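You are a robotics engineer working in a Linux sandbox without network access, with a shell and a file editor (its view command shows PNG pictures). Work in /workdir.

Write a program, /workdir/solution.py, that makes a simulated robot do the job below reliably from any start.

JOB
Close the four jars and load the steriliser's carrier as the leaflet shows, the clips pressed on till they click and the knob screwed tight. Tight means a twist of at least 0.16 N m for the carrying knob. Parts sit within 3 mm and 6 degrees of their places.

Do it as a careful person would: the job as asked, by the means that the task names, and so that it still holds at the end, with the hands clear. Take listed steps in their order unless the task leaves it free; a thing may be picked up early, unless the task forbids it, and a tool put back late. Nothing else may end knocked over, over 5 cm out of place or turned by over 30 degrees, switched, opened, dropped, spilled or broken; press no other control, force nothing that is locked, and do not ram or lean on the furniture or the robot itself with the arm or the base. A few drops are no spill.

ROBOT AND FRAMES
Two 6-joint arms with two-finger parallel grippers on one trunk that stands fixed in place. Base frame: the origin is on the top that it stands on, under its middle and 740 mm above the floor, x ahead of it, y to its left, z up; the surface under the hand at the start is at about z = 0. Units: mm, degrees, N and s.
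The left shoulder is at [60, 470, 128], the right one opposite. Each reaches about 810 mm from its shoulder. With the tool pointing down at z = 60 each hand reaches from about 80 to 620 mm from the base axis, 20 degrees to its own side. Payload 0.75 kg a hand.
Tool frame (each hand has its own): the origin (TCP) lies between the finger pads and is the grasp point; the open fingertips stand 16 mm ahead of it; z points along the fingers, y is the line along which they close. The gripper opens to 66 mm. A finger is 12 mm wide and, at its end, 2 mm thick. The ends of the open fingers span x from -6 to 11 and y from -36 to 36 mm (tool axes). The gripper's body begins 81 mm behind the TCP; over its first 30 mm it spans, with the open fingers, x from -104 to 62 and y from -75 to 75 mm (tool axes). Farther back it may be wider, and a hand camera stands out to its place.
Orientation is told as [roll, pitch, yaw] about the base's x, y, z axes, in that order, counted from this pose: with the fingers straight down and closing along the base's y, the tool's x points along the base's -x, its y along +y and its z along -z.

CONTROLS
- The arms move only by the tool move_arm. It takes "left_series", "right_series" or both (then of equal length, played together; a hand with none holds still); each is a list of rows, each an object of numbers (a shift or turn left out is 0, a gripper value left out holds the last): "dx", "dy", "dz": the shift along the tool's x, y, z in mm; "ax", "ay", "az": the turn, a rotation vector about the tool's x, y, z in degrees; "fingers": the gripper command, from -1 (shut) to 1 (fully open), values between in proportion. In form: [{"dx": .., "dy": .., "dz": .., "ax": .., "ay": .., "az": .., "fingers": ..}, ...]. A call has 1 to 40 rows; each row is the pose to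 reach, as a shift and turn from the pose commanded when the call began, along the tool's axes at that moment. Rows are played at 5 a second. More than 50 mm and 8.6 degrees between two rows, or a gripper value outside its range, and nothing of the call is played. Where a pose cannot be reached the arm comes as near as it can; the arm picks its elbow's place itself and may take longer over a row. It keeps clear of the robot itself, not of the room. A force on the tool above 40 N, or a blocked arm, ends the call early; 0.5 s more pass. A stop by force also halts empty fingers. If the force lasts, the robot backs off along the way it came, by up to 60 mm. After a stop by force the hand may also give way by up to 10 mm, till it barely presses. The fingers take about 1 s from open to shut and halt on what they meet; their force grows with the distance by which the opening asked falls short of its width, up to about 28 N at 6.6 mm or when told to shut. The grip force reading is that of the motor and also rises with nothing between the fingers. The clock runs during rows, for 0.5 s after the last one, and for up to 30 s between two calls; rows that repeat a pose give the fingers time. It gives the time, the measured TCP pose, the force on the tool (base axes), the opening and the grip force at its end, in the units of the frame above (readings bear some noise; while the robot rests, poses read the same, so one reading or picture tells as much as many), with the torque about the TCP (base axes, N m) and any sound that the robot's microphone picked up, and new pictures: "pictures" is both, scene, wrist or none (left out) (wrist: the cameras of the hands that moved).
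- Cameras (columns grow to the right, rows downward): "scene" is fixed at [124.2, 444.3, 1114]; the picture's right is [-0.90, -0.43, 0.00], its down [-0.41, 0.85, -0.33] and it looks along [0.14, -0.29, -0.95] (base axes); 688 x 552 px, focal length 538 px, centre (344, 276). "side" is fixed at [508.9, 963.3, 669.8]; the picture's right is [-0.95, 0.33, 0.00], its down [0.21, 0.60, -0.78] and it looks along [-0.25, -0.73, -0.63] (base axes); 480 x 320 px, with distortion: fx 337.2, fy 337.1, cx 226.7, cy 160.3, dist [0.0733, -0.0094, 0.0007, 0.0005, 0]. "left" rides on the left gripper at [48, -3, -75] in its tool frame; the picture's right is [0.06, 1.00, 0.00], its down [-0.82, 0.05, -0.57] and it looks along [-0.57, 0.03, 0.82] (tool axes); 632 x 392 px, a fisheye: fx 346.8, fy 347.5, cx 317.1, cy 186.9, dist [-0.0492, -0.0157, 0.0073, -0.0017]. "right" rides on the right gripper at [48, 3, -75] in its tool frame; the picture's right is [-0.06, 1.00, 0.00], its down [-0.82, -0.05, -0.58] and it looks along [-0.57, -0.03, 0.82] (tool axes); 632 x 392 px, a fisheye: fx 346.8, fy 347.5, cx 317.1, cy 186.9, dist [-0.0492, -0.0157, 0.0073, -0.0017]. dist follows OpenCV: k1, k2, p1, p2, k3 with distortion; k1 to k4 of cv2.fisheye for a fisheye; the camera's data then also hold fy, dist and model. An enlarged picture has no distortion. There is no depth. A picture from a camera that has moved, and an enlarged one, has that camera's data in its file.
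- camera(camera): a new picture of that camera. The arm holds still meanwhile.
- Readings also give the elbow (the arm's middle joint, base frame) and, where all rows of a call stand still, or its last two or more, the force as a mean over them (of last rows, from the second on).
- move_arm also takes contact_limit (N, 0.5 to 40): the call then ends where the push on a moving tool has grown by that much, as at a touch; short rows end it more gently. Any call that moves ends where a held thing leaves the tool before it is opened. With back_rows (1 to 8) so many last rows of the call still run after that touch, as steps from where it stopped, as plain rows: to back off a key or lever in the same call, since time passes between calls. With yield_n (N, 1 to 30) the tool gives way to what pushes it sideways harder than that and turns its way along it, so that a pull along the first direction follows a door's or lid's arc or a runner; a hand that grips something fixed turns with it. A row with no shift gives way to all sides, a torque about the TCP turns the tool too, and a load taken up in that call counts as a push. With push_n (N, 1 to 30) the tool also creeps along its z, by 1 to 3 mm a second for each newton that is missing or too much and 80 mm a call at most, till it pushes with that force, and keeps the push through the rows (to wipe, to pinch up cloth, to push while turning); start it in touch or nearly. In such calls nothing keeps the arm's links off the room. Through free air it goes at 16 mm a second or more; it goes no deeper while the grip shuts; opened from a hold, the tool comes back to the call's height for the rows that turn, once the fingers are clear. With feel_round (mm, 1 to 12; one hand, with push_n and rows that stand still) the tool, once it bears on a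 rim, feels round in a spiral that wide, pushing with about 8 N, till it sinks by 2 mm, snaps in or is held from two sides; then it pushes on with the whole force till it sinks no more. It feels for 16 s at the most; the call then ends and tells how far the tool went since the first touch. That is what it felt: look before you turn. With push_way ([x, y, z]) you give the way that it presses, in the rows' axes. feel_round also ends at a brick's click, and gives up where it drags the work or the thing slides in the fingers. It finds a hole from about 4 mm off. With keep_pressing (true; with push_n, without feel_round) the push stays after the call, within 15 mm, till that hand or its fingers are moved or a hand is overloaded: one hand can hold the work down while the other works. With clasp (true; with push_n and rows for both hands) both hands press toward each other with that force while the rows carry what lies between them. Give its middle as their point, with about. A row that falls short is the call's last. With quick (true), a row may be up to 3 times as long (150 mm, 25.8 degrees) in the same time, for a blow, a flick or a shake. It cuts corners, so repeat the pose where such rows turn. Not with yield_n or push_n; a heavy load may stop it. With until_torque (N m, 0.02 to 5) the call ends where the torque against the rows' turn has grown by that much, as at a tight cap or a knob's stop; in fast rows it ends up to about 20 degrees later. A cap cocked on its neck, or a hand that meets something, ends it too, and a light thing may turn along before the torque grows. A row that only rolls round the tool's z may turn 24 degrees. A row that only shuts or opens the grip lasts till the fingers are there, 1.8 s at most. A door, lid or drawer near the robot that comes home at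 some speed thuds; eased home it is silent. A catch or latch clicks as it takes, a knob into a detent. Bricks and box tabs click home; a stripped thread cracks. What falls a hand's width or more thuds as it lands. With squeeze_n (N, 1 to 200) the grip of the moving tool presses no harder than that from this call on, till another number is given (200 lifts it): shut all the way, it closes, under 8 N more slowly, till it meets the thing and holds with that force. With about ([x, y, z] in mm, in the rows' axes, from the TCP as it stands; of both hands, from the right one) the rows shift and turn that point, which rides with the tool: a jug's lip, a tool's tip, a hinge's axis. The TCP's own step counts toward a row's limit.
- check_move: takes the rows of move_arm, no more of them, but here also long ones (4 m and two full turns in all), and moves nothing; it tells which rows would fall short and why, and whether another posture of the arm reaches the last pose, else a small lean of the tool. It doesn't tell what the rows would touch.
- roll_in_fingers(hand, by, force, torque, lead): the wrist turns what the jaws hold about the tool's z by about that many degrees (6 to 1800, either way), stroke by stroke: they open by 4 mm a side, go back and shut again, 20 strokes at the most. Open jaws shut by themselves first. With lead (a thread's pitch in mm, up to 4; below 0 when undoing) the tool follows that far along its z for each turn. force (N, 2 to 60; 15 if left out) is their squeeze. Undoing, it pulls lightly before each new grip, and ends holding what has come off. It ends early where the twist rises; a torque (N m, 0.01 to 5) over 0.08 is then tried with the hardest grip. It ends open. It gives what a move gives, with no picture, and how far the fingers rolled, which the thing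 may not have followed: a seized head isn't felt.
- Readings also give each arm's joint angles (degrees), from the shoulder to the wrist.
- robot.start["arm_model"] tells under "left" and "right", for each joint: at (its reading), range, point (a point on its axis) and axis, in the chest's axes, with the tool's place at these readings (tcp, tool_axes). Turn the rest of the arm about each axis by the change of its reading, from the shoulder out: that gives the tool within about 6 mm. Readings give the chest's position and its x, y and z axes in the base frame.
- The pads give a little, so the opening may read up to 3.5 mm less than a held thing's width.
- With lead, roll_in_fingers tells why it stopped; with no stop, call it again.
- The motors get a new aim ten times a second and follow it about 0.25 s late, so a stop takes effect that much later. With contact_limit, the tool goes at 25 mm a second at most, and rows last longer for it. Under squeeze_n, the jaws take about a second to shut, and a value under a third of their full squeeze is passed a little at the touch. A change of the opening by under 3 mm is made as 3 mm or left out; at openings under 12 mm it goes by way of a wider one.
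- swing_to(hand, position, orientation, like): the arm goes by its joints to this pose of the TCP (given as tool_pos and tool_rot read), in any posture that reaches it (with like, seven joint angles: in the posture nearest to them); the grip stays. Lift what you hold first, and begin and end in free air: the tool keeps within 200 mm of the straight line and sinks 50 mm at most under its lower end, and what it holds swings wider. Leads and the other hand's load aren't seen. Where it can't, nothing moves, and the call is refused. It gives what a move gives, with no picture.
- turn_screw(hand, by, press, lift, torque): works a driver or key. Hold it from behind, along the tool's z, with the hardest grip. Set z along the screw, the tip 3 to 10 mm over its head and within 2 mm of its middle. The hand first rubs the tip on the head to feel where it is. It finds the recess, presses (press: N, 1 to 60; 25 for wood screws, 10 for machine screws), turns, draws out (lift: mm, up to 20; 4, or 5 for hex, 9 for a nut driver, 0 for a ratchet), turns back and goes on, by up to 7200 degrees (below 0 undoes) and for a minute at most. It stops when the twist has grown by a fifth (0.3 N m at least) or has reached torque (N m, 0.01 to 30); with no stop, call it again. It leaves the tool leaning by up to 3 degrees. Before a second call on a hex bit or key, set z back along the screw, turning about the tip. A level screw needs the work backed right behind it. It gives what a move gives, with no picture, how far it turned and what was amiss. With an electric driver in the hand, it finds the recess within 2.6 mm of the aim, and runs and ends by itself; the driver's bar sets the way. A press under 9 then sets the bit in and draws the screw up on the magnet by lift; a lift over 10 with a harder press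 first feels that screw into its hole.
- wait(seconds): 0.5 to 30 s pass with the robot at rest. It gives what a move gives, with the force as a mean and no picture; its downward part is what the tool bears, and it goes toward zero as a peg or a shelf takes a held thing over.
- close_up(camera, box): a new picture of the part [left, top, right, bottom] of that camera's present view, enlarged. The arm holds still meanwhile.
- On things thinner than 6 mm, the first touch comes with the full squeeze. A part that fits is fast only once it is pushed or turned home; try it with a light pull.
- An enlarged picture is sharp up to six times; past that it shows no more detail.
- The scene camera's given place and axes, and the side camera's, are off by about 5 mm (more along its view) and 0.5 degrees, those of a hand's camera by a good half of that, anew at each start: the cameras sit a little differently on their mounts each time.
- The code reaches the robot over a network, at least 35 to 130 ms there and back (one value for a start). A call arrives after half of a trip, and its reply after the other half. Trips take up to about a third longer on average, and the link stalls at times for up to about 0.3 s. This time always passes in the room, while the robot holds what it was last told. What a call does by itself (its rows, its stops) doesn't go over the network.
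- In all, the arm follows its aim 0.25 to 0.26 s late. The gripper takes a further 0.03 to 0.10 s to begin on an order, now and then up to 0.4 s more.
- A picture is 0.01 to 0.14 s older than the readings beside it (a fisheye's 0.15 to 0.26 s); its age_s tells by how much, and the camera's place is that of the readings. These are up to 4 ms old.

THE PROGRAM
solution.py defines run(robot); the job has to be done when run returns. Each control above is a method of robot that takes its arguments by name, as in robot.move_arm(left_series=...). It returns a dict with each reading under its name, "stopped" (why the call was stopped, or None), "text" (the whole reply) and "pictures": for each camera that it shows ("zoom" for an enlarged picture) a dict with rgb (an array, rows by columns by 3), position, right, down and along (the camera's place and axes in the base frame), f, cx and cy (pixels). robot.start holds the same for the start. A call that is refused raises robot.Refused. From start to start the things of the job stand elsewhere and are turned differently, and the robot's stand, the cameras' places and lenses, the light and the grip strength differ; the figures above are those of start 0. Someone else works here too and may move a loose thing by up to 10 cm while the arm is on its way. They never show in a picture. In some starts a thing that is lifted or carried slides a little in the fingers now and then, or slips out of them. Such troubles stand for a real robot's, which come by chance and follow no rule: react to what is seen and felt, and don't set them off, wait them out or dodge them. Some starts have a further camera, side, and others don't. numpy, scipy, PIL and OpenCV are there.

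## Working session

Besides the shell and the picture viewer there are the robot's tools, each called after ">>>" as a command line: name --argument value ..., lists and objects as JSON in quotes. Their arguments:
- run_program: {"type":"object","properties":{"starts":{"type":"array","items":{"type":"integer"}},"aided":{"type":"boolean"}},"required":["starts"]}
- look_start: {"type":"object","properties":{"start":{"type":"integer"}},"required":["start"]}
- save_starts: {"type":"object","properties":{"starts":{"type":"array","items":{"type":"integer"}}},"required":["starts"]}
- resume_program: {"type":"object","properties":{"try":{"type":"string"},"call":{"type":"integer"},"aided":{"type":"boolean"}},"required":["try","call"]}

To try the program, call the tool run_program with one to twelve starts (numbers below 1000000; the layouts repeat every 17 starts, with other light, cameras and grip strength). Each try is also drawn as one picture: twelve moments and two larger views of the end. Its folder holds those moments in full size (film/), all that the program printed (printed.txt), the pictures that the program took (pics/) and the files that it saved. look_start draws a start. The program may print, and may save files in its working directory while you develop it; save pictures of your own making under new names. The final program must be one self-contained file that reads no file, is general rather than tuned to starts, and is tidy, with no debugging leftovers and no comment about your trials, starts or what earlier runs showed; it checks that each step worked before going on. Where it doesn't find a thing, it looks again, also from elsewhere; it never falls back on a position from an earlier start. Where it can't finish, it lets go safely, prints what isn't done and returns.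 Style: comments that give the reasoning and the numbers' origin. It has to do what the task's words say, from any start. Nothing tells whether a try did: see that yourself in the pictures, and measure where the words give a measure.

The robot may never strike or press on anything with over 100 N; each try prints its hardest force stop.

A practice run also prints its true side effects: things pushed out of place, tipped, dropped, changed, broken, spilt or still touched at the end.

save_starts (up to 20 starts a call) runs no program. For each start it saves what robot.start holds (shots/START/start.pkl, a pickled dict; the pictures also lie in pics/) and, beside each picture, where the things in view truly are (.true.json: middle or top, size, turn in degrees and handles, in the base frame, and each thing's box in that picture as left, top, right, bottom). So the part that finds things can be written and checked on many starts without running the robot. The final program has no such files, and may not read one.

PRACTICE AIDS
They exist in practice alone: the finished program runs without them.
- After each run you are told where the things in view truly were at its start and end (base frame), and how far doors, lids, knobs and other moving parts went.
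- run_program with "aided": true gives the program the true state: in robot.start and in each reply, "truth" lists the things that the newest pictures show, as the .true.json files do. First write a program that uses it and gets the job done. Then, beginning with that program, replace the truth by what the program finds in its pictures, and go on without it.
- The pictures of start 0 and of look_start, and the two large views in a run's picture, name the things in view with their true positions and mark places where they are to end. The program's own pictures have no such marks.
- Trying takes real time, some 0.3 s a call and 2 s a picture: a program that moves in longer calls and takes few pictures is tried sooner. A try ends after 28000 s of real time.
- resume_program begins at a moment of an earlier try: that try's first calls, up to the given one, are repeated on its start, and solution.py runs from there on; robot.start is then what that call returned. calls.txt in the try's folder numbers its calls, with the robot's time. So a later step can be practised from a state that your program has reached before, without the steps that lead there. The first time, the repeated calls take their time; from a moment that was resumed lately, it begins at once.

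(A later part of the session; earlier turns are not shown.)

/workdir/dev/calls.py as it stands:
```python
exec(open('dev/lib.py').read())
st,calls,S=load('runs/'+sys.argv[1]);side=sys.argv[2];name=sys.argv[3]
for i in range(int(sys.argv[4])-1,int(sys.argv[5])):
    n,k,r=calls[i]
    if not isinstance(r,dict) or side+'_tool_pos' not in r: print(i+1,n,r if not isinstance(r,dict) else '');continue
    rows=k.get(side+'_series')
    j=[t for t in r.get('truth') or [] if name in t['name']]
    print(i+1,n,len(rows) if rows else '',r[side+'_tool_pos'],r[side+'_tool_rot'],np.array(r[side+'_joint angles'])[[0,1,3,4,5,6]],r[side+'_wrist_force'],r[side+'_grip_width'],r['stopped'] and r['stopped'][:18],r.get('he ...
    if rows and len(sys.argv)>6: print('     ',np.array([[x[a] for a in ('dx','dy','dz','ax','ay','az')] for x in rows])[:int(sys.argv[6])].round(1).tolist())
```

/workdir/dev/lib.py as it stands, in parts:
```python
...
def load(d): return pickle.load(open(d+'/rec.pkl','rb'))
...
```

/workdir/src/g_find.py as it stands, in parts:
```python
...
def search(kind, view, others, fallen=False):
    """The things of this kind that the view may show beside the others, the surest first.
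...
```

View /tmp/m.png

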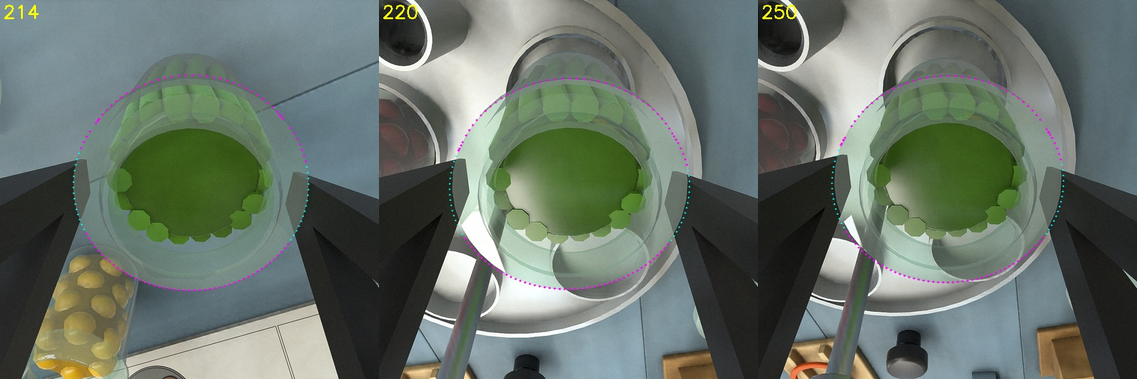

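```bash
cd /workdir && cat > /tmp/t41.py <<'E'
import pickle,numpy as np,glob,re
for d in sorted(glob.glob('runs/03[4-9]_*')+glob.glob('runs/04[0-9]_*')):
    try: L=open(d+'/out.txt').read().split('\n')
    except: continue
    for i,l in enumerate(L):
        if 'WIDE !' in l:
            nxt=[x for x in L[i+1:i+60] if re.search('TROUBLE|LET GO|PLACED|WIDE !',x)][:1]
            downs=sum('in hand' in x for x in L[i+2:i+60][:L[i+2:i+60].index(nxt[0]) if nxt and nxt[0] in L[i+2:i+60] else 0])
            print(d[5:],l.split()[0],l.split()[2:4],re.sub(r'\s+',' ',L[i+1].split('in hand')[-1].split('open')[0]),'| checks',downs,re.sub(r'\s+',' ',nxt[0][:48]) if nxt else '')
E
python3 /tmp/t41.py | cut -c1-190
```

```text
034_start121 [138] ['hand', 'seal'] [139] WALL tilt 30 mid 2.8 around 30 90  | checks 3 [223] in hand seal [-4.65 -0.92 -5.67 -7.19 0.1
034_start121 [223] ['hand', 'seal'] [225] WALL tilt -15 mid 1.2 FAILED the seal was missed | checks 0 
034_start123 [240] ['hand', 'seal'] [241] WALL tilt -15 mid 1.2 around 60 90  | checks 2 [309] in hand seal [-0.98 -0.45 -4.77 -9.39 -0.3
034_start123 [309] ['hand', 'seal'] [310] WALL tilt -15 mid 2.8 FAILED the right arm was stopped: stopped in row 3 (right hand): the held thing left the tool; the commanded pose is now the m
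034_start127 [155] ['hand', 'seal'] [156] WALL tilt 15 mid 1.2 around 300 -90  | checks 0 
035_start107 [142] ['hand', 'damson'] [146] measure carrier moved [-0.07 0.39 0.07 0.12 0.08 0. ] score 0.80 seen 0.71 | checks 1 [160] LET GO damson jar [0.39 0.4 0.57] -0.1844
035_start107 [232] ['hand', 'cherry'] [234] settle [-0.51 -0.15 -0.38] | checks 2 [269] LET GO cherry jar [0.73 0.43 0.49] 0.54543
035_start107 [430] ['hand', 'seal'] [432] settle [ 0.34 -0.7 -0.19] | checks 0 [442] LET GO seal [-0.83 0.33 2.11] 2.27978774
035_start107 [725] ['hand', 'clip'] [725] TROUBLE the clip hangs askew [' File "solution.py", line 2022, in take', ' ~~~~~~~~~~~~~~~^^^^^^^^^^', ' raise Trouble(f"the {self.thing.kind.name} 
035_start107 [796] ['hand', 'clip'] [798] settle [0.09 0.03 0.25] | checks 0 [806] LET GO clip [-0.63 0.48 2.86] -0.0445632
035_start107 [859] ['hand', 'clip'] [859] TROUBLE the clip hangs askew [' File "solution.py", line 2022, in take', ' ~~~~~~~~~~~~~~~^^^^^^^^^^', ' raise Trouble(f"the {self.thing.kind.name} 
035_start107 [1030] ['hand', 'clip'] [1032] settle [ 0.62 -0.26 0.79] | checks 0 [1044] LET GO clip [-2.39 -0.37 1.86] 0.3916853
035_start107 [1082] ['hand', 'clip'] [1084] settle [ 0.59 -0.45 0.06] | checks 0 [1109] in hand clip [-1.82 -0.31 8.11 0.23 13.
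035_start107 [1109] ['hand', 'clip'] [1109] TROUBLE the clip hangs askew [' File "solution.py", line 2022, in take', ' ~~~~~~~~~~~~~~~^^^^^^^^^^', ' raise Trouble(f"the {self.thing.kind.name
035_start107 [1129] ['hand', 'clip'] [1133] measure seal moved [-0.4 0.47 -0.56 -0.1 -0.03 0.24] score 0.73 seen 1.00 | checks 1 [1146] LET GO clip [ 0.78 -4.2 -0.19] 0.8890503
035_start121 [110] ['hand', 'bean'] [112] settle [-0.27 -0.86 -0.77] | checks 0 [123] LET GO bean jar [ 2.24 -0.28 0.64] -0.259
035_start121 [412] ['hand', 'seal'] [417] measure cherry jar moved [ 0.2 0.74 -0.41 -0.08 -0.05 -0.55] score 0.88 seen 0.73 | checks 1 [428] LET GO seal [-0.45 -0.55 2.25] 1.77177719
035_start121 [617] ['hand', 'clip'] [617] TROUBLE the clip is not held as it should be [' File "solution.py", line 2022, in take', ' ~~~~~~~~~~~~~~~^^^^^^^^^^', ' raise Trouble(f"the {self.t
035_start121 [771] ['hand', 'clip'] [773] settle [ 0.28 -0.04 0.15] | checks 0 [781] LET GO clip [0.18 0.22 2.8 ] -0.2473542113
035_start121 [809] ['hand', 'clip'] [809] TROUBLE the clip hangs askew [' File "solution.py", line 2022, in take', ' ~~~~~~~~~~~~~~~^^^^^^^^^^', ' raise Trouble(f"the {self.thing.kind.name} 
035_start123 [360] ['hand', 'damson'] [360] TROUBLE the damson jar hangs askew [' File "solution.py", line 2022, in take', ' ~~~~~~~~~~~~~~~^^^^^^^^^^', ' raise Trouble(f"the {self.thing.kin
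035_start123 [388] ['hand', 'damson'] [388] TROUBLE the damson jar hangs askew [' File "solution.py", line 2022, in take', ' ~~~~~~~~~~~~~~~^^^^^^^^^^', ' raise Trouble(f"the {self.thing.kin
036_start109 [597] ['hand', 'lid'] [599] settle [-0.37 -0.08 -1.44] | checks 0 [606] LET GO lid [0.42 0.1 0.16] -0.21538412528
036_start109 [928] ['hand', 'clip'] [932] measure seal moved [-0.1 -0.07 -0.33 -0.05 0.06 0.01] score 0.70 seen 0.77 | checks 1 [949] LET GO clip [0.35 0.18 2.68] -0.6163000941
036_start121 [148] ['hand', 'mirabelle'] [150] settle [ 0.66 0.11 -1.7 ] | checks 1 [174] LET GO mirabelle jar [ 0.51 -0.88 0.61] 0
036_start123 [139] ['hand', 'cherry'] [141] settle [-0.72 0.98 0.87] | checks 0 [152] LET GO cherry jar [0.18 0.44 0.68] -0.2255
036_start123 [174] ['hand', 'bean'] [176] settle [-0.7 -0.38 -0.66] | checks 0 [185] LET GO bean jar [-0.49 -0.4 0.69] -0.337
036_start204 [733] ['hand', 'clip']  clip [ 0.12 -0.04 3.69 0.13 -0.02 0.06] score 0.64 0.73 seen 0.66  | checks 0 [736] in hand clip [ 0.12 -0.04 3.69 0.13 -0.0
036_start204 [736] ['hand', 'clip'] [738] settle [0.38 0.42 1.04] | checks 2 [780] LET GO clip [-0.42 0.52 1.74] 0.08510519
036_start205 [276] ['hand', 'bean'] [278] settle [-0.22 0.15 -0.26] | checks 0 [285] LET GO bean jar [1.7 0.48 0.53] -0.701240
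036_start205 [529] ['hand', 'seal'] [531] settle [ 0.45 -0.58 -0.54] | checks 0 [539] LET GO seal [-0.93 -0.45 1.19] 0.47761483
036_start205 [953] ['hand', 'clip']  clip [ 0.2 -0.02 0.11 -0.02 0.01 -0.08] score 0.56 0.58 seen 0.90  | checks 1 [987] in hand clip [ 2.36 0.19 4.05 -0.57 -6.1
036_start205 [987] ['hand', 'clip'] [989] settle [-1.64 0.34 0.86] | checks 0 [1003] LET GO clip [-1.05 -1.5 2.43] 0.3770138
036_start207 [360] ['hand', 'seal'] [364] measure bean jar moved [-0.09 0.43 0.32 -0.15 -0.28 -0.4 ] score 0.78 seen 0.80 | checks 1 [377] LET GO seal [-0.24 0.12 1.95] 0.11635569
037_start221 [181] ['hand', 'cherry'] [183] settle [-0.7 -0.09 -0.31] | checks 0 [192] LET GO cherry jar [0.64 1.07 0.9 ] 0.19228
037_start221 [252] ['hand', 'damson'] [254] settle [-0.07 -1.19 1.76] | checks 0 [263] LET GO damson jar [1.69 0.55 1.38] 0.62731
037_start221 [327] ['hand', 'seal'] [331] measure bean jar moved [ 0.26 0.34 -0.21 -0.01 -0.1 -1.1 ] score 0.66 seen 0.83 | checks 1 [342] LET GO seal [-0.7 -1.71 1.68] -0.1245035
037_start221 [371] ['hand', 'seal'] [376] measure mirabelle jar moved [ 0.19 -0.15 0.01 -0.37 -0.31 0.2 ] score 0.77 seen 0.75 | checks 1 [393] LET GO seal [0.52 0.7 1.79] 3.38917166897
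037_start221 [692] ['hand', 'clip']  clip [-0.02 0.02 0.03 0.1 0.02 0.02] score 0.73 0.74 seen 0.64  | checks 1 [723] in hand clip [ 2.29 0.72 5.63 -1.29 10.4
037_start221 [723] ['hand', 'clip'] [725] settle [-1.5 0.48 -0.24] | checks 0 [737] LET GO clip [-1.59 0.43 2.2 ] 0.50259583
037_start223 [760] ['hand', 'seal'] [765] measure cherry jar moved [-0.1 1.09 -0.07 -0.03 0.01 -0.06] score 0.84 seen 0.75 | checks 1 [778] LET GO seal [ 0.14 -0.11 1.83] 2.31326817
037_start223 [1006] ['hand', 'clip'] [1008] settle [ 0.51 0.46 -0.06] | checks 2 [1054] LET GO clip [ 2.33 -1.9 -0.68] 0.3989233
037_start223 [1077] ['hand', 'clip'] [1080] measure seal moved [-1.68 -2.07 0.06 -0.03 -0. -0.27] score 0.04 seen 0.82 | checks 0 [1087] TROUBLE the cherry jar is not where it wa
037_start227 [142] ['hand', 'mirabelle'] [146] measure carrier moved [ 0.2 -0.47 0.03 -0.03 -0.01 -0.04] score 0.86 seen 0.65 | checks 3 [181] LET GO mirabelle jar [-0.73 -0.46 0.7 ] 0
037_start227 [557] ['hand', 'seal'] [559] settle [1.11 0.03 0.24] | checks 0 [567] LET GO seal [ 0.48 -0.36 1.81] 2.37787535
037_start227 [881] ['hand', 'clip'] [883] settle [-0.05 -0.07 -0.37] | checks 0 [891] LET GO clip [-0.32 -0.59 0.91] -0.2666421
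037_start227 [1176] ['hand', 'thermometer'] [1179] measure carrier moved [-0.73 0.2 0.01 -0. -0.01 0.36] score 0.95 seen 0.14 | checks 0 [1182] in hand thermometer [ 1.91 0.1 -1.94 0
037_start227 [1182] ['hand', 'thermometer'] [1184] settle [ 0.4 -1.88 -0.35] | checks 0 [1199] LET GO thermometer [ 0.12 0.92 -0.53] -0
037_start229 [715] ['hand', 'clip']  clip [ 0.22 0.03 0.1 -0.01 -0.26 0.05] score 0.83 0.83 seen 0.82  | checks 0 [743] TROUBLE the left hand has met something ['
037_start229 [856] ['hand', 'clip'] [858] settle [-0.05 -0.3 -0.32] | checks 0 [866] LET GO clip [-0.43 -0.24 3.06] 0.05685223
037_start230 [704] ['hand', 'clip']  clip [-0.04 -0.09 0.07 0.06 0.02 0.03] score 0.82 0.83 seen 0.50  | checks 1 [739] in hand clip [-0.59 -0.84 7.28 0.63 15.3
037_start230 [739] ['hand', 'clip'] [739] TROUBLE the clip hangs askew [' File "solution.py", line 2133, in carry', ' ~~~~~~~~~~^^', ' raise Trouble(f"the {self.thing.kind.name} hangs askew"
037_start230 [839] ['hand', 'clip'] [839] TROUBLE the clip hangs askew [' File "solution.py", line 2133, in carry', ' ~~~~~~~~~~^^', ' raise Trouble(f"the {self.thing.kind.name} hangs askew"
037_start232 [117] ['hand', 'bean'] [119] settle [ 1.57 -0.05 0.48] | checks 0 [128] LET GO bean jar [-0.64 -0.08 0.94] -0.619
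037_start232 [836] ['hand', 'clip']  clip [-0.47 -0.17 7.72 -0.45 -1.31 -0.06] score 0.53 0.77 seen 0.62  | checks 0 [840] in hand clip [-0.47 -0.17 7.72 -0.45 -1.3
037_start232 [840] ['hand', 'clip'] [842] settle [ 0.9 0.11 -0.05] | checks 3 [901] in hand clip [-1.15 -0.09 2.96 -0.43 1.0
037_start232 [901] ['hand', 'clip'] [903] settle [-0.25 -0.54 0.9 ] | checks 0 [913] LET GO clip [-0.29 -0.56 4.5 ] -0.2831730
037_start232 [983] ['hand', 'clip'] [985] settle [ 0.28 -0.58 0.11] | checks 0 [997] LET GO clip [ 0.44 -0.38 3.8 ] -0.3949389
037_start232 [1107] ['hand', 'clip'] [1109] settle [ 0.84 -0.74 0.81] | checks 0 [1119] LET GO clip [ 0.27 -0.85 4.27] -0.236328
037_start234 [660] ['hand', 'clip'] [660] TROUBLE the clip hangs askew [' File "solution.py", line 2133, in carry', ' ~~~~~~~~~~^^', ' raise Trouble(f"the {self.thing.kind.name} hangs askew"
037_start234 [1195] ['hand', 'thermometer'] [1198] measure carrier moved [-0.18 0.17 0.12 0.02 -0.03 0. ] score 0.87 seen 0.18 | checks 1 [1222] LET GO thermometer [-0.07 0.41 0.29] -1
038_start223 [284] ['hand', 'bean'] [286] settle [-0.18 0.73 -0.16] | checks 0 [295] LET GO bean jar [1.34 2.31 1.27] -0.046554
038_start223 [635] ['hand', 'lid'] [637] settle [-0.65 -0.06 -0.2 ] | checks 0 [646] LET GO lid [ 0.12 0.31 -0.18] -0.40073089
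038_start223 [675] ['hand', 'clip'] [677] settle [ 0.1 0.06 -0.7 ] | checks 0 [685] LET GO clip [-0.59 0.35 1.48] -1.1433500
038_start223 [1070] ['hand', 'thermometer'] [1072] settle [-1.17 0.92 -1.01] | checks 0 [1093] TROUBLE the thermometer is not where it w
038_start223 [1125] ['hand', 'thermometer'] [1128] measure carrier moved [ 0.26 0.31 -0.01 0.02 -0.03 0.19] score 0.89 seen 0.15 | checks 1 [1146] LET GO thermometer [-1.13 -0.13 -0.2 ] -0
038_start232 [470] ['hand', 'lid'] [470] TROUBLE the lid is not held as it should be [' File "solution.py", line 2104, in raise_load', ' ~~~~~~~~~~^^^^^^^^^^', ' raise Trouble(f"the {self.th
038_start232 [854] ['hand', 'clip'] [856] settle [-0.53 0.95 -0.3 ] | checks 0 [866] LET GO clip [-0.57 -0.02 4.95] -0.1578691
038_start235 [395] ['hand', 'seal'] [399] measure cherry jar moved [ 0.11 0.52 0.13 0.1 -0.03 -0.63] score 0.80 seen 0.68 | checks 1 [410] LET GO seal [-0.03 -0.02 1.77] 1.36200556
038_start235 [574] ['hand', 'clip']  clip [-0.01 -0.1 -0.02 0.22 -0.07 0.05] score 0.75 0.78 seen 0.63  | checks 2 [620] LET GO clip [-0.25 -0.64 2.16] 0.87595921
038_start236 [115] ['hand', 'clip'] [117] settle [-0.04 -0.17 -0.65] | checks 2 [150] LET GO bean jar [ 0.22 -1.44 -0.08] 0.3674
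038_start236 [444] ['hand', 'seal'] [449] measure cherry jar moved [-1.65 1.21 -0.84 0.01 0.12 0.1 ] score 0.84 seen 0.61 | checks 1 [464] LET GO seal [ 0.67 -0.07 0.16] -0.0530747
038_start236 [720] ['hand', 'clip'] [723] measure seal moved [-0.57 0.94 -0.73 0.07 -0. -1.81] score 0.83 seen 0.72 | checks 0 [726] in hand clip [ 0.42 -0.11 -1.35 -1.48 0.3
038_start236 [726] ['hand', 'clip'] [728] settle [0.42 0.12 0.22] | checks 0 [736] LET GO clip [-0.67 -0.2 2.52] -0.2255368
038_start237 [354] ['hand', 'seal'] [358] measure bean jar moved [-0.31 -0.05 -0.42 -0.21 -0.02 0.08] score 0.71 seen 0.84 | checks 1 [371] LET GO seal [-0.81 -0.63 0.21] 1.59492453
038_start237 [649] ['hand', 'clip'] [651] settle [-0.64 0.41 -0.85] | checks 0 [661] LET GO clip [-1.83 2.31 1.72] -0.5140194
038_start238 [917] ['hand', 'clip'] [920] measure seal moved [ 0.06 -0.13 -0.62 -0.04 -0.02 0.9 ] score 0.81 seen 0.59 | checks 1 [933] LET GO clip [-0.01 0.04 2.36] 0.94274056
038_start239 [783] ['hand', 'clip'] [785] settle [ 0.24 1.03 -0.23] | checks 4 [848] LET GO clip [ 1.36 -1.24 3.2 ] -0.6266927
038_start240 [141] ['hand', 'bean'] [143] settle [-0.98 0.48 -1.01] | checks 0 [152] LET GO bean jar [0.83 1.32 0.86] -1.007146
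038_start240 [208] ['hand', 'cherry'] [210] settle [-2.45 -2.04 -0.09] | checks 0 [219] LET GO cherry jar [0.43 1.09 1.15] -0.6676
038_start240 [423] ['hand', 'seal'] [427] measure cherry jar moved [ 0.01 0.69 -0.22 0.01 -0.01 -0.01] score 0.79 seen 0.73 | checks 1 [438] LET GO seal [-0.81 0.41 3.05] 3.39437858
038_start241 [169] ['hand', 'mirabelle'] [171] settle [-0.03 -0.1 -0.22] | checks 0 [178] LET GO mirabelle jar [-0.17 -1. 0.77] -
038_start241 [793] ['hand', 'clip'] [795] settle [ 0.08 -0.62 0.47] | checks 0 [805] LET GO clip [1.13 0.88 1.87] 0.39601878169
038_start242 [283] ['hand', 'damson'] [285] settle [ 0.27 -0.57 0.78] | checks 2 [321] LET GO damson jar [-0.67 -0.82 0.46] 0.30
038_start242 [396] ['hand', 'seal'] [398] settle [-0.39 -0.12 -0.07] | checks 0 [404] LET GO seal [-0.05 -0.24 1.07] -0.1277164
038_start242 [880] ['hand', 'clip'] [880] TROUBLE the clip hangs askew [' File "solution.py", line 2104, in raise_load', ' ~~~~~~~~~~^^^^^^^^^^', ' raise Trouble(f"the {self.thing.kind.name}
038_start243 [237] ['hand', 'cherry'] [240] measure carrier moved [ 0.02 -0.27 -0.01 0.04 -0.03 -0.02] score 0.82 seen 0.55 | checks 1 [254] LET GO cherry jar [1.18 0.48 0.52] 0.94836
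038_start243 [519] ['hand', 'seal'] [522] measure mirabelle jar moved [-0.18 -0.05 0.2 0.13 -0.08 0.7 ] score 0.81 seen 0.54 | checks 1 [533] LET GO seal [ 1.03 -0.26 0.92] 1.13578637
038_start243 [691] ['hand', 'clip']  clip [ 0.06 -1.12 1.11 -3.16 0.53 0.47] score 0.51 0.62 seen 0.67  | checks 0 [695] in hand clip [ 0.06 -1.12 1.11 -3.16 0.5
038_start243 [695] ['hand', 'clip'] [697] settle [ 0.65 -0.37 -0.07] | checks 4 [759] LET GO clip [-0.66 0.01 1.82] -0.2728901
038_start243 [933] ['hand', 'clip'] [935] settle [ 1.05 -0.82 -1.19] | checks 2 [977] LET GO clip [-0.22 0.01 2.3 ] -0.4941319
038_start244 [1139] ['hand', 'thermometer'] [1142] measure carrier moved [ 0.53 0.41 0.01 0.01 -0.03 1.62] score 0.93 seen 0.17 | checks 1 [1162] LET GO thermometer [-0.87 -0.73 -1.19] 0.
039_start245 [351] ['hand', 'seal'] [353] settle [ 1.9 -1.1 1.27] | checks 0 [361] LET GO seal [-0.44 -0.23 1.92] -0.1012133
039_start245 [859] ['hand', 'clip'] [863] measure seal moved [-0.67 0.04 0.27 0.06 -0.04 -1.11] score 0.70 seen 0.60 | checks 1 [876] LET GO clip [ 0.12 -0.91 2.04] 0.10287961
039_start245 [1059] ['hand', 'thermometer'] [1061] settle [-1.11 -0.94 -0.08] | checks 0 [1078] LET GO thermometer [-0.78 0.52 -0.82] 0.
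039_start247 [247] ['hand', 'seal'] [249] settle [ 0.22 -0.47 -0.26] | checks 0 [255] LET GO seal [ 0.57 -0.01 0.48] -1.1790489
039_start247 [720] ['hand', 'clip'] [722] settle [ 0.1 0.04 -0.6 ] | checks 4 [787] LET GO clip [ 0.01 -0.06 2.84] -0.4223025
039_start247 [854] ['hand', 'clip'] [856] settle [ 0.22 -0.39 0.43] | checks 0 [864] LET GO clip [-2.2 0.66 1.94] 1.12559852
039_start247 [1156] ['hand', 'thermometer'] [1158] settle [-1.58 1. -1.44] | checks 0 [1173] LET GO thermometer [ 2.34 -1.43 -0.28] 2.
039_start248 [191] ['hand', 'mirabelle'] [193] settle [-0.18 -0.03 -0.65] | checks 0 [200] LET GO mirabelle jar [ 0.2 -0.61 0.71] -
< truncated lines 101-103 >
...1 -0.08 0.86] -1.7094637
039_start250 [768] ['hand', 'clip'] [768] TROUBLE the clip hangs askew [' File "solution.py", line 2139, in raise_load', ' ~~~~~~~~~~^^^^^^^^^^', ' raise Trouble(f"the {self.thing.kind.name}
039_start250 [951] ['hand', 'knob'] [955] measure carrier moved [ 0.16 0.31 -0.02 -0.03 -0.01 -0.04] score 0.81 seen 0.34 | checks 1 [966] PLACED knob [0. 0. 8.5] 0.0 0.0 t 1468.9
039_start251 [759] ['hand', 'clip']  clip [-0.07 0.2 -0.19 0.08 0.25 0.13] score 0.84 0.82 seen 0.58  | checks 2 [818] in hand clip [ 5.09 0.22 -0.3 2.06 -5.5
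039_start251 [818] ['hand', 'clip'] [822] measure seal moved [-0.73 -0.42 -0.57 0. 0.02 -0.41] score 0.81 seen 0.64 | checks 1 [839] LET GO clip [-0.95 0.43 2.08] -0.1769724
039_start252 [185] ['hand', 'mirabelle'] [188] measure carrier moved [ 0.09 0.44 -0.09 -0. -0.1 0.01] score 0.78 seen 0.61 | checks 1 [202] LET GO mirabelle jar [-1.05 -0.89 0.62] 0
039_start252 [607] ['hand', 'clip'] [609] settle [0.38 0.11 0.22] | checks 2 [655] in hand clip [ 1.32 -0.09 -2.45 0.81 0.2
039_start252 [655] ['hand', 'clip'] [659] measure seal moved [ 0.2 0.86 -0.63 -0.03 -0.1 0.1 ] score 0.81 seen 0.70 | checks 1 [672] LET GO clip [-1.96 0.86 4.71] -0.5170915
039_start252 [858] ['hand', 'clip'] [860] settle [-0.75 0.36 -1.18] | checks 0 [869] TROUBLE the clip lies otherwise than was p
039_start252 [960] ['hand', 'knob'] [962] settle [-1.7 0.84 -1.02] | checks 0 [980] in hand knob [-0.2 -1.96 -0.3 5.22 -0.1
039_start252 [980] ['hand', 'knob'] [982] settle [-1.52 0.52 -0.8 ] | checks 0 [992] PLACED knob [0. 0. 8.5] -8.8817841970012
039_start253 [450] ['hand', 'seal'] [455] measure cherry jar moved [-1.18 0.68 -0.88 -0.06 0.11 -0.53] score 0.89 seen 0.62 | checks 1 [468] LET GO seal [-0.64 0.7 1.88] -0.4812645
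039_start253 [694] ['hand', 'lid'] [696] settle [-0.61 -0.98 -0.04] | checks 0 [705] LET GO lid [1.02 0.81 1.53] 0.132495795770
039_start253 [809] ['hand', 'clip'] [809] TROUBLE the clip hangs askew [' File "solution.py", line 2202, in carry', ' ~~~~~~~~~~^^', ' raise Trouble(f"the {self.thing.kind.name} hangs askew"
039_start253 [852] ['hand', 'clip'] [854] settle [-0.42 -0.29 -0.92] | checks 2 [893] LET GO clip [-0.24 0.06 2.27] -0.0910102
039_start253 [965] ['hand', 'clip'] [967] settle [ 0.15 -0.19 4.11] | checks 0 [977] LET GO clip [0.05 1.84 4.37] 0.36078912876
039_start253 [1084] ['hand', 'knob'] [1086] SURPRISE [ 0.06 -0.92 1.63 0.02 -0.64 0.06] [ 50.85 42.59 26.81 -4.9 106.66 1.44] | checks 1 [1102] PLACED knob [ 0. -0. 8.5] 0.0 0.0 t 17
039_start255 [1104] ['hand', 'thermometer'] [1107] measure carrier moved [ 0.08 0.4 0.03 0.08 -0.05 0.16] score 0.42 seen 0.38 | checks 0 [1109] TROUBLE the carrier is not where it was [
039_start257 [685] ['hand', 'clip'] [687] settle [ 0.28 -0.58 0.3 ] | checks 0 [699] LET GO clip [ 1.08 -0.41 3.83] -2.7223588
039_start257 [766] ['hand', 'clip'] [768] settle [ 0.45 -0.23 0.73] | checks 0 [776] LET GO clip [-0.02 0.64 3.12] -0.3765200
039_start260 [884] ['hand', 'clip']  clip [-0.01 0.08 0.06 -0.1 0.06 -0.29] score 0.81 0.81 seen 0.48  | checks 2 [932] LET GO clip [ 0.14 -0.89 1.98] -1.1135943
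040_start256 [507] ['0.73', '0.93']  lid [-0.16 -0.02 2.86 0.04 0.01 0.25] score 0.93 seen 0.85  | checks 0 [516] LET GO lid [-0.37 0.22 0.69] -0.49349470
040_start256 [729] ['0.70', '0.77']  clip [-0.07 -0.05 3.58 -0.05 0.98 0.29] score 0.77 seen 0.62  | checks 3 [783] scores 0.69 0.83 WIDE !
040_start256 [783] ['0.69', '0.83']  clip [-0.16 0.01 4.14 0.12 0.05 0.08] score 0.83 seen 0.61  | checks 0 [793] LET GO clip [ 0.54 -1.83 3.32] -0.3350562
040_start256 [818] ['0.78', '0.87']  clip [ 1.89 1.01 0.87 -3.15 -0.28 6.21] score 0.87 seen 0.85  | checks 3 [860] LET GO clip [ 0.33 -0.9 3.83] 0.03176585
040_start256 [893] ['0.67', '0.78']  knob [-0.2 -1.76 0.73 4.87 -0.25 -0.35] score 0.78 seen 0.59  | checks 0 [903] PLACED knob [0. 0. 8.5] 0.0 0.0 t 1325.1
040_start259 [201] ['0.70', '0.83']  mirabelle jar [-2.58 -2.14 -2.92 2.62 -1.78 2.24] score 0.83 seen 0.75  | checks 2 [232] scores 0.59 0.66 WIDE !
040_start259 [232] ['0.59', '0.66']  mirabelle jar [ 0.3 -0.75 -0.07 0.68 0.19 -1.24] score 0.66 seen 0.75  | checks 0 [241] LET GO mirabelle jar [1.01 0.88 0.84] 0.26
040_start261 [213] ['0.42', '0.87']  bean jar [12.32 2.75 3.34 -1.94 9.86 -1.27] score 0.87 seen 0.75  | checks 0 [224] LET GO bean jar [1.45 1.33 1.15] -0.240418
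040_start263 [232] ['0.57', '0.64']  bean jar [ 2.95 0.91 -1.61 -0.4 1.27 0.64] score 0.64 seen 0.75  | checks 0 [243] LET GO bean jar [-0.26 -0. 0.19] 0.1688
040_start263 [268] ['0.46', '0.97']  seal [-2.27 0.19 -2.53 5.07 2.24 1.61] score 0.97 seen 0.62  | checks 1 [283] LET GO seal [0.24 0.6 1.23] -0.4109646707
040_start263 [375] ['0.89', '0.97']  seal [ 0.76 0.13 -0.43 2.19 -2.38 -0.16] score 0.97 seen 0.60  | checks 1 [390] LET GO seal [-0.52 0.99 1.99] 0.81191274
040_start264 [182] ['0.37', '0.57']  cherry jar [-0.12 0.06 2.48 -0.02 -0.02 0.73] score 0.57 seen 0.77  | checks 0 [191] LET GO cherry jar [0.26 0.82 1.07] -0.1826
040_start264 [381] ['0.67', '0.97']  seal [ 0.34 0.2 -1.44 4.19 -3.12 -2.58] score 0.97 seen 0.61  | checks 1 [400] LET GO seal [-0.08 0.63 1.69] 3.49338667
040_start264 [599] ['0.60', '0.73']  clip [-0.22 -0.18 4.74 -1.08 -0.52 -0.34] score 0.73 seen 0.61  | checks 4 [681] LET GO clip [ 0.66 -0.42 4.62] -0.0273946
040_start264 [711] ['0.72', '0.81']  clip [-1.04 -0.44 1.54 0.98 -0.51 -0.43] score 0.81 seen 0.50  | checks 4 [771] scores 0.57 0.85 WIDE !
040_start264 [771] ['0.57', '0.85']  clip [-0.04 0.02 6.68 -0.29 0. 0.14] score 0.85 seen 0.70  | checks 0 [781] LET GO clip [ 0.65 -0.2 1.95] -0.3955801
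040_start264 [870] ['0.68', '0.75']  clip [ 2.53 0.79 2.74 -2.11 0.63 2.59] score 0.75 seen 0.82  | checks 3 [916] LET GO clip [-0.52 -0.06 2.15] -0.8299703
040_start266 [247] ['0.71', '0.87']  bean jar [ 7.91 -0.94 6.39 0.66 7.5 0.58] score 0.87 seen 0.74  | checks 0 [260] scores 0.79 0.87 WIDE !
040_start266 [260] ['0.79', '0.87']  bean jar [-0.4 -2.95 -2.28 1.58 -1.35 1.8 ] score 0.87 seen 0.74  | checks 1 [284] LET GO bean jar [-0.93 -0.06 0.58] -0.777
040_start266 [308] ['0.84', '0.98']  seal [-0.18 0.4 2.3 -0.02 -2.92 0.54] score 0.98 seen 0.48  | checks 0 [320] LET GO seal [0.67 0.9 0.84] 0.72049562520
040_start266 [354] ['0.47', '0.99']  seal [-0.61 -0.24 4.86 0.26 -5.93 0.27] score 0.99 seen 0.48  | checks 0 [364] LET GO seal [0.96 0.49 0.35] 0.51670384918
040_start266 [710] ['0.59', '0.76']  clip [-1.14 0.16 4.69 0.61 -0.1 -0.12] score 0.76 seen 0.68  | checks 0 [722] LET GO clip [-1.13 0.99 1.31] -0.6784820
040_start266 [879] ['0.73', '0.82']  clip [ 0.84 -0.11 -1.25 0.5 -0.48 0.06] score 0.82 seen 0.64  | checks 1 [895] LET GO clip [-0.2 -0.14 2.86] -0.3101664
040_start268 [636] ['0.43', '0.76']  clip [-3.38 0.25 4.44 0.62 5.66 -3.21] score 0.76 seen 0.26  | checks 5 [706] LET GO clip [ 0.13 -0.24 2. ] -0.1406919
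040_start269 [395] ['0.87', '0.97']  seal [ 1.04 0.15 -0.11 1.45 -2.57 -0.86] score 0.97 seen 0.61  | checks 1 [413] LET GO seal [1.29 0.6 1.34] 1.82314606657
041_start270 [272] ['0.78', '0.95']  damson jar [-5.99 1.16 -4.42 -0.58 -7.09 -0.6 ] score 0.88 seen 0.75  | checks 2 [301] TROUBLE the damson jar does not go in [' 
041_start270 [953] ['0.57', '0.69']  clip [ 0.66 -0.05 -2.75 1.14 -1.52 0.66] score 0.69 seen 0.67  | checks 1 [974] LET GO clip [-0.87 -0.26 1.74] 1.08809976
041_start271 [143] ['0.68', '0.75']  mirabelle jar [ 5.3 1.32 -2.51 -0.86 3.82 1.02] score 0.70 seen 0.73  | checks 2 [176] scores 0.45 0.69 WIDE !
041_start271 [176] ['0.45', '0.69']  mirabelle jar [-3.2 -6.44 0.93 5.46 -1.69 0.22] score 0.71 seen 0.71  | checks 0 [187] LET GO mirabelle jar [-1.45 -0.97 0.42] -
041_start271 [247] ['0.35', '0.78']  bean jar [16.04 -4.23 3.33 2.92 13.13 1.83] score 0.82 seen 0.75  | checks 0 [247] TROUBLE the bean jar hangs askew [' File 
041_start271 [277] ['0.38', '0.48']  bean jar [ 3.56 0.36 5.96 0.31 2.34 -0.27] score 0.50 seen 0.75  | checks 0 [288] LET GO bean jar [1.13 0.29 0.33] -0.153044
041_start271 [474] ['0.60', '0.97']  seal [-0.73 -0.29 -0.45 -0.03 0.72 15.73] score 0.97 seen 0.56  | checks 3 [523] LET GO seal [ 0.17 -1.01 0.72] -0.1294480
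041_start271 [770] ['0.63', '0.73']  clip [-0.13 -0.01 3.06 1.47 0.24 0.24] score 0.73 seen 0.62  | checks 2 [813] LET GO clip [-0.84 0.62 2.48] 0.10114093
041_start272 [500] ['0.63', '0.97']  seal [ 2.17 0.33 -0.69 2.44 -0.37 -3.73] score 0.97 seen 0.62  | checks 1 [518] LET GO seal [-0.2 -0.34 0.88] -0.6996479
041_start272 [1174] ['0.78', '0.87']  clip [-0.38 -0.61 2.16 1.5 -0.43 0.43] score 0.87 seen 0.59  | checks 2 [1213] LET GO clip [-0.83 0.38 2.12] 0.1060117
041_start273 [734] ['0.38', '0.70']  clip [ 0.8 -0.09 3.46 -0.65 9.96 -0.9 ] score 0.70 seen 0.39  | checks 2 [779] LET GO clip [-0.53 0.13 3.44] -0.4528286
041_start274 [431] ['0.63', '0.96']  seal [ 2.21 0.3 -0.56 2.97 -0.63 -4.48] score 0.96 seen 0.62  | checks 1 [447] LET GO seal [ 0.47 -0.42 1.86] 2.50495877
041_start274 [601] ['0.39', '0.92']  lid [-2.04 0.13 4.78 -0.34 -1.58 -0.36] score 0.92 seen 0.86  | checks 0 [612] LET GO lid [-0.29 -0.01 0.64] -0.18244635
041_start274 [634] ['0.69', '0.77']  clip [ 0.16 0.15 -2.03 -0.38 1.4 -0.36] score 0.77 seen 0.59  | checks 1 [651] LET GO clip [1.13 0.98 2.6 ] -1.2455535457
041_start275 [337] ['0.65', '0.96']  seal [ 0.24 0.15 -0.61 3.3 0.04 -8.37] score 0.96 seen 0.60  | checks 0 [344] scores 0.70 0.96 WIDE !
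041_start275 [344] ['0.70', '0.96']  seal [-1.11 -0.26 -0.14 2.65 -5.88 0.65] score 0.96 seen 0.59  | checks 0 [358] LET GO seal [ 0.1 -0.59 1.61] 0.88279773
041_start277 [177] ['0.55', '0.77']  bean jar [ 0.71 0.74 3.13 -0.87 0.05 0.3 ] score 0.70 seen 0.76  | checks 0 [188] LET GO bean jar [-0.66 0.15 0.67] 0.8649
041_start279 [225] ['0.43', '0.49']  damson jar [ 1.29 -0.38 -1.63 0.04 -0.44 -0.68] score 0.48 seen 0.58  | checks 0 [236] LET GO damson jar [0.03 1.48 1.22] -0.1098
041_start279 [547] ['0.49', '0.89']  lid [-0.18 -0.02 3.82 -0.14 0.47 0.67] score 0.89 seen 0.86  | checks 0 [560] LET GO lid [0.21 0.5 0.76] -0.02976721777
041_start280 [160] ['0.71', '0.78']  mirabelle jar [-2.32 -0.06 1.03 -0.12 -2.21 1.09] score 0.82 seen 0.78  | checks 0 [171] LET GO mirabelle jar [-1.46 -1.1 0.83] -
041_start280 [194] ['0.39', '0.67']  damson jar [ 1.2 0.13 4.94 -0.09 0.87 -0.07] score 0.73 seen 0.79  | checks 0 [205] LET GO damson jar [ 0.59 -0.65 0.42] 0.43
041_start280 [228] ['0.65', '0.71']  bean jar [ 2.69 1.13 -1.03 -0.83 1.74 0.49] score 0.67 seen 0.77  | checks 0 [243] LET GO bean jar [-1.44 -0.05 0.52] -0.395
041_start280 [260] ['0.27', '0.51']  seal [-5.2 0.41 -7.64 5.95 1.52 -2.28] score 0.51 seen 0.57  | checks 0 [260] TROUBLE the seal is not held as it should 
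041_start280 [426] ['0.50', '0.96']  seal [-1.64 0.36 -4.56 7.99 3.54 0.58] score 0.96 seen 0.61  | checks 1 [443] LET GO seal [0.32 1. 1.7 ] -0.1239543051
041_start280 [693] ['0.69', '0.75']  clip [-0.05 -0.02 3.43 -0.34 0.8 -0.15] score 0.75 seen 0.63  | checks 2 [731] LET GO clip [ 0.66 -0.81 2.31] -0.8064130
041_start280 [848] ['0.77', '0.84']  clip [ 0.58 -0.11 -1.57 -0.07 0.93 -0. ] score 0.84 seen 0.44  | checks 0 [860] LET GO clip [0.36 0.55 1.78] -0.1062659155
041_start280 [896] ['0.77', '0.85']  clip [-0.36 0.04 1.69 0.9 -0.71 0.69] score 0.85 seen 0.63  | checks 4 [960] LET GO clip [-0.31 -0.42 2.76] -0.1009348
041_start280 [997] ['0.70', '0.81']  knob [ 1.05 1.42 -1.66 -3.28 1.31 -0.04] score 0.81 seen 0.59  | checks 3 [1046] PLACED knob [0. 0. 8.5] 0.0 0.0 t 1662.
041_start281 [850] ['0.70', '0.77']  clip [ 2.56 0.77 1.89 -2.19 0.17 2.34] score 0.77 seen 0.82  | checks 3 [896] LET GO clip [-1.83 -0.88 2.23] -3.6090400
043_start277 [209] ['0.22', '0.63']  cherry jar [-10.65 -0.02 -4.78 0.73 -3.73 0.82] score 0.69 seen 0.74  | checks 0 [209] TROUBLE the cherry jar hangs askew [' Fil
046_start282 [429] ['0.75', '0.97']  seal [ 1.73 0.25 0.01 1.56 -2.18 -1.03] score 0.97 seen 0.61  | checks 1 [447] LET GO seal [0.14 0.42 0.61] -0.0124476423
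046_start284 [220] ['0.62', '0.68']  bean jar [ 5.91 -1.51 -2.03 1.11 4.67 -0.74] score 0.70 seen 0.75  | checks 2 [255] TROUBLE the bean jar does not go in [' 
046_start287 [433] ['0.65', '0.94']  seal [ 1.88 -0.31 -0.74 -2.33 -1.48 2.69] score 0.94 seen 0.64  | checks 1 [448] LET GO seal [-0.53 -0.27 0.59] -0.1894977
046_start287 [803] ['0.59', '0.70']  clip [ 0.43 0.02 -3.83 -2.53 -1.02 -1.64] score 0.70 seen 0.66  | checks 1 [819] LET GO clip [-1.96 -0.67 2.76] 0.39369024
046_start289 [109] ['0.77', '0.86']  clip [ 1.63 0.95 1.11 -3.16 1.06 5.38] score 0.86 seen 0.86  | checks 3 [161] LET GO mirabelle jar [ 0.09 -0.9 0.71] 1
046_start289 [294] ['0.64', '0.98']  seal [ 0.43 -0.06 1.65 0.01 0.44 5.68] score 0.98 seen 0.65  | checks 0 [304] LET GO seal [1.25 0.34 1.68] -0.3077095476
046_start289 [896] ['0.72', '0.79']  clip [-0.2 0.46 -3.31 -0.19 -1.23 0.61] score 0.79 seen 0.50  | checks 0 [901] scores 0.63 0.79 WIDE !
046_start289 [901] ['0.63', '0.79']  clip [ 1.54 -0. 1.75 -0.27 0.35 -0.82] score 0.79 seen 0.48  | checks 2 [955] scores 0.77 0.83 WIDE !
046_start289 [955] ['0.77', '0.83']  clip [ 0.68 -0.03 -1.26 0.14 -0.28 -0.14] score 0.83 seen 0.68  | checks 1 [974] LET GO clip [-1.44 -0.91 4.11] 0.01214271
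046_start290 [866] ['0.72', '0.85']  clip [ 1.95 1.04 0.91 -3.57 0.22 6.46] score 0.85 seen 0.86  | checks 3 [910] LET GO clip [-0.14 -1.98 3.91] -0.6090418
046_start292 [294] ['0.78', '0.99']  seal [-0.78 -0.48 2.7 0.69 -2.9 -0.3 ] score 0.99 seen 0.47  | checks 0 [304] LET GO seal [ 0.55 -0.06 1.08] -0.1721384
046_start292 [392] ['0.57', '0.96']  seal [-0.57 0.01 -3.26 6.86 -7.93 -1.1 ] score 0.96 seen 0.60  | checks 1 [409] LET GO seal [ 2.24 -0.83 2.01] 3.55247548
046_start292 [452] ['0.65', '0.96']  seal [ 0.41 0.15 0.02 -0.09 0.24 4.08] score 0.96 seen 0.62  | checks 2 [497] LET GO seal [ 0.65 -0.55 1.12] -0.0587092
046_start292 [531] ['0.38', '0.91']  lid [-0.49 0.03 6.83 -0.09 -0.33 0.28] score 0.91 seen 0.86  | checks 0 [540] LET GO lid [-1.06 0.03 0.3 ] 0.392418340
046_start292 [812] ['0.64', '0.71']  clip [-1.08 0.03 3.14 0.23 -7.51 0.8 ] score 0.71 seen 0.62  | checks 0 [822] LET GO clip [ 0.16 -1.81 2.94] 0.32104902
046_start293 [432] ['0.28', '0.97']  seal [-3. -0.17 13.12 -0.72 -0.78 -2.2 ] score 0.97 seen 0.62  | checks 0 [432] TROUBLE the seal hangs askew [' File "sol
046_start293 [459] ['0.25', '0.95']  seal [-1.29 0.79 -5.67 12.41 6.5 -0.44] score 0.95 seen 0.58  | checks 0 [459] TROUBLE the seal hangs askew [' File "sol
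046_start293 [566] ['0.24', '0.96']  seal [-3.21 0.36 3.49 -4.42 -6.8 -5.26] score 0.96 seen 0.58  | checks 0 [578] LET GO seal [0.82 1.3 1.45] -0.7804895628
046_start293 [834] ['0.62', '0.85']  clip [ 2.2 0. -3.75 0.2 0.5 0.06] score 0.85 seen 0.45  | checks 0 [848] LET GO clip [ 0.16 -1.08 3.52] -0.1932698
046_start293 [888] ['0.68', '0.77']  clip [-0.17 -0.08 3.6 0.97 0.37 0.08] score 0.77 seen 0.60  | checks 2 [932] LET GO clip [0.2 0.22 2.29] 0.17978263336
```

```bash
cd /workdir && L(){ awk -v a=$2 -v b=$3 '{n=substr($1,2)+0} n>=a&&n<=b' runs/046_start$1/out.txt | grep -v "cal " | cut -c1-${4:-170}; }; echo 289; L 289 630 645; python3 dev/calls.py 046_start289 left lid 635 642 | cut -c1-200; echo 290; L 290 205 228;  python3 dev/calls.py 046_start290 left damson 212 222| cut -c1-200; python3 - <<'E'
import pickle
for s in (286,293):
    st,calls,_=pickle.load(open(f'runs/046_start{s}/rec.pkl','rb'))
    for i,(n,k,r) in enumerate(calls):
        if isinstance(r,dict) and r.get('stopped') and 'force' in r['stopped']: print(s,i+1,n,r['stopped'][:150],r.get('heard'))
E
```

```text
289
[631] measure lid moved [-0.09  1.13 -1.42  0.13 -0.22 -0.13] score 0.92 seen 1.00
[631] LET GO lid [-1.28  0.09  0.91] -0.19038891679990755 0.4119001551669341
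[631]    truth glass lid [326.0, -1.0, 95.0] -79.0 0 [87.0, 104.0]
[631] PLACED lid [-1.28  0.09  0.91] -0.19038891679990755 0.4119001551669341 t 988.4
[631]    truth glass lid [326.0, -1.0, 95.0] -79.0 0 [87.0, 104.0]
[631] plan [('left', 4, 20, [421.0, -1.0])] 1.34
[636] measure lid moved [ 0.13 -0.12  0.17  0.04 -0.1  -0.74] score 0.88 seen 1.00
[639] REFUSED swing_to it found no way there; nothing moved
[640] TROUBLE the left hand has met something ['  File "solution.py", line 534, in settle', '    ~~~~~~~~~~~~~~~^^^^^^^^^^^^^^^^^^^^^^^^^^^^^', '    raise Trouble(f"the {
[640] plan [('left', 1, 10, [421.0, -1.0])] 1.35
635 wait  [212.9, 411.6, 54.1] [-0.2, -21.4, 101.8] [ 37.8 -14.6 144.7 -15.   67.1 147.5] [1.1, -0.8, 4.3] 65.9 None  [326.0, -1.0, 95.0]
636 close_up 
637 move_arm 2 [213.8, 411.3, 52.9] [-0.1, -21.3, 101.1] [ 37.9 -14.3 144.7 -15.2  66.6 147. ] [-0.4, -0.9, 4.5] 65.9 None  [326.0, -1.0, 95.0]
638 swing_to  [213.8, 412.5, 53.1] [0.3, -21.1, 101.3] [ 37.1 -14.4 144.7 -14.8  66.7 146.4] [-0.7, 0.5, -5.5] 65.9 None  [326.0, -1.0, 95.0]
639 swing_to ('refused', 'it found no way there; nothing moved')
640 move_arm 2 [214.9, 412.1, 51.1] [-0.3, -21.0, 101.3] [ 37.4 -14.2 145.  -15.3  65.8 146.9] [0.7, 0.3, 3.2] 65.9 None  [326.0, -1.0, 95.0]
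641 swing_to  [214.6, 412.2, 50.7] [-0.3, -21.0, 101.3] [ 37.4 -14.2 145.1 -15.3  65.7 146.9] [-1.5, 0.8, -0.3] 65.9 None  [326.0, -1.0, 95.0]
642 move_arm 3 [214.7, 412.2, 50.7] [-0.3, -21.0, 101.3] [ 37.4 -14.2 145.1 -15.3  65.7 146.9] [-1.2, 0.8, -0.5] 65.9 None  [326.0, -1.0, 95.0]
290
[205]   down 7.8 [0.78 0.18 7.76] [1.3, -1.9, 1.2] None None
[206]   down -1.5 [ 0.73 -0.29  0.77] [5.0, -6.6, 11.8] None None
[211] measure mirabelle jar moved [-0.17 -0.08  0.15 -0.02  0.24  0.  ] score 0.95 seen 1.00
[211] LET GO mirabelle jar [-0.65  0.27  0.74] -0.3565236492275119 0.08626255598422912
[211]    truth mirabelle jar [244.0, 56.0, 53.0] -17.0 0 [12.0, 93.0]
[211] PLACED mirabelle jar [-0.65  0.27  0.74] -0.3565236492275119 0.08626255598422912 t 371.3
[211]    truth mirabelle jar [244.0, 56.0, 53.0] -17.0 0 [12.0, 93.0]
[211] plan [('left', 12, 45, [430.0, 440.0]), ('left', 0, 0, [146.0, 76.0])] 3.36
[215] measure damson jar moved [ 1.05 -6.82  0.96  0.02 -0.02 -0.38] score 0.21 seen 1.00
[217] measure damson jar moved [-4.98  4.63  2.94  1.23 -1.4  21.78] score 0.38 seen 1.00
[218] SURPRISE [ 0.31  2.02  0.81 -2.44 -0.91 -3.44] [-29.85  23.02 101.7   52.59  68.33 -94.8 ]
[219] TROUBLE the left hand has met something ['  File "solution.py", line 534, in settle', '    ~~~~~~~~~~~~~~~^^^^^^^^^^^^^^^^^^^^^^^^^^^^^', '    raise Trouble(f"the {
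[219] STEP BACK
[220] plan [('left', 13, 45, [430.0, 440.0]), ('left', 0, 0, [146.0, 76.0])] 3.38
[225] measure damson jar moved [-4.28 14.81 -2.5  -0.15 -0.    0.49] score 0.20 seen 1.00
[227] measure damson jar moved [ 7.   29.31 -3.49 -0.67  0.4  -0.61] score 0.27 seen 1.00
[227] TROUBLE the damson jar is not where it was ['  File "solution.py", line 2174, in look_at', '           ~~~~~~~~~~~~^^^^^^^^^^^^^^^^^^^^^^^^^^^^^', '    raise Lost(t
[227] look_around [489.49 414.4    0.  ] ['damson jar']
212 move_arm 3 [251.9, 52.1, 122.1] [-1.4, 10.9, -12.8] [61.4 26.  74.3  9.2 86.  47.5] [-3.2, 7.3, -1.4] 66.1 None  [480.0, 412.0, 41.0]
213 move_arm 21 [446.3, 457.5, 66.2] [41.6, 15.2, -63.1] [ 20.7   6.  128.3 -63.9  43.9  -0.5] [0.6, -0.8, 3.1] 66.1 None  [480.0, 412.0, 41.0]
214 wait  [446.1, 457.5, 66.0] [41.6, 15.3, -63.2] [ 20.7   6.  128.3 -63.9  43.9  -0.5] [0.7, -1.1, 3.7] 66.1 None  [480.0, 412.0, 41.0]
215 close_up 
216 wait  [446.0, 457.5, 65.7] [41.5, 15.3, -63.2] [ 20.7   6.  128.4 -63.9  43.9  -0.5] [0.2, -0.4, 2.9] 66.1 None  [480.0, 412.0, 41.0]
217 close_up 
218 move_arm 22 [493.5, 391.4, 75.1] [23.2, -42.8, 29.3] [ 29.8  23.  101.7 -52.6  68.3  94.7] [1.4, -2.3, 26.1] 66.1 None  [480.0, 412.0, 41.0]
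219 swing_to  [494.4, 400.1, 74.5] [23.3, -42.7, 30.5] [ 28.7  23.1 101.7 -52.4  68.4  94.7] [-4.0, 1.8, 32.5] 66.1 None  [480.0, 412.0, 41.0]
220 move_arm 4 [480.9, 380.1, 87.7] [22.8, -41.5, 31.4] [ 31.6  21.5 100.6 -49.2  72.   93.8] [0.6, 0.7, -5.7] 66.1 None  [480.0, 412.0, 41.0]
221 move_arm 3 [481.6, 379.2, 89.7] [22.4, -41.6, 31.7] [ 31.6  21.4 100.4 -49.1  72.1  93.8] [2.2, -1.2, -3.6] 66.1 None  [480.0, 412.0, 41.0]
222 move_arm 16 [483.3, 378.8, 103.5] [43.2, 13.7, -39.3] [ 31.1  20.4  98.1 -46.9  74.1   5. ] [1.3, -0.5, 2.9] 66.1 None  [480.0, 412.0, 41.0]
286 319 swing_to stopped (right hand): the force on the tool passed its limit at 51 N (the readings are from after the stop); the commanded pose is now the measured on None
293 428 move_arm stopped in row 1 (right hand): the force on the tool passed its limit at 40 N (the readings are from after the stop); the commanded pose is now the me None
```

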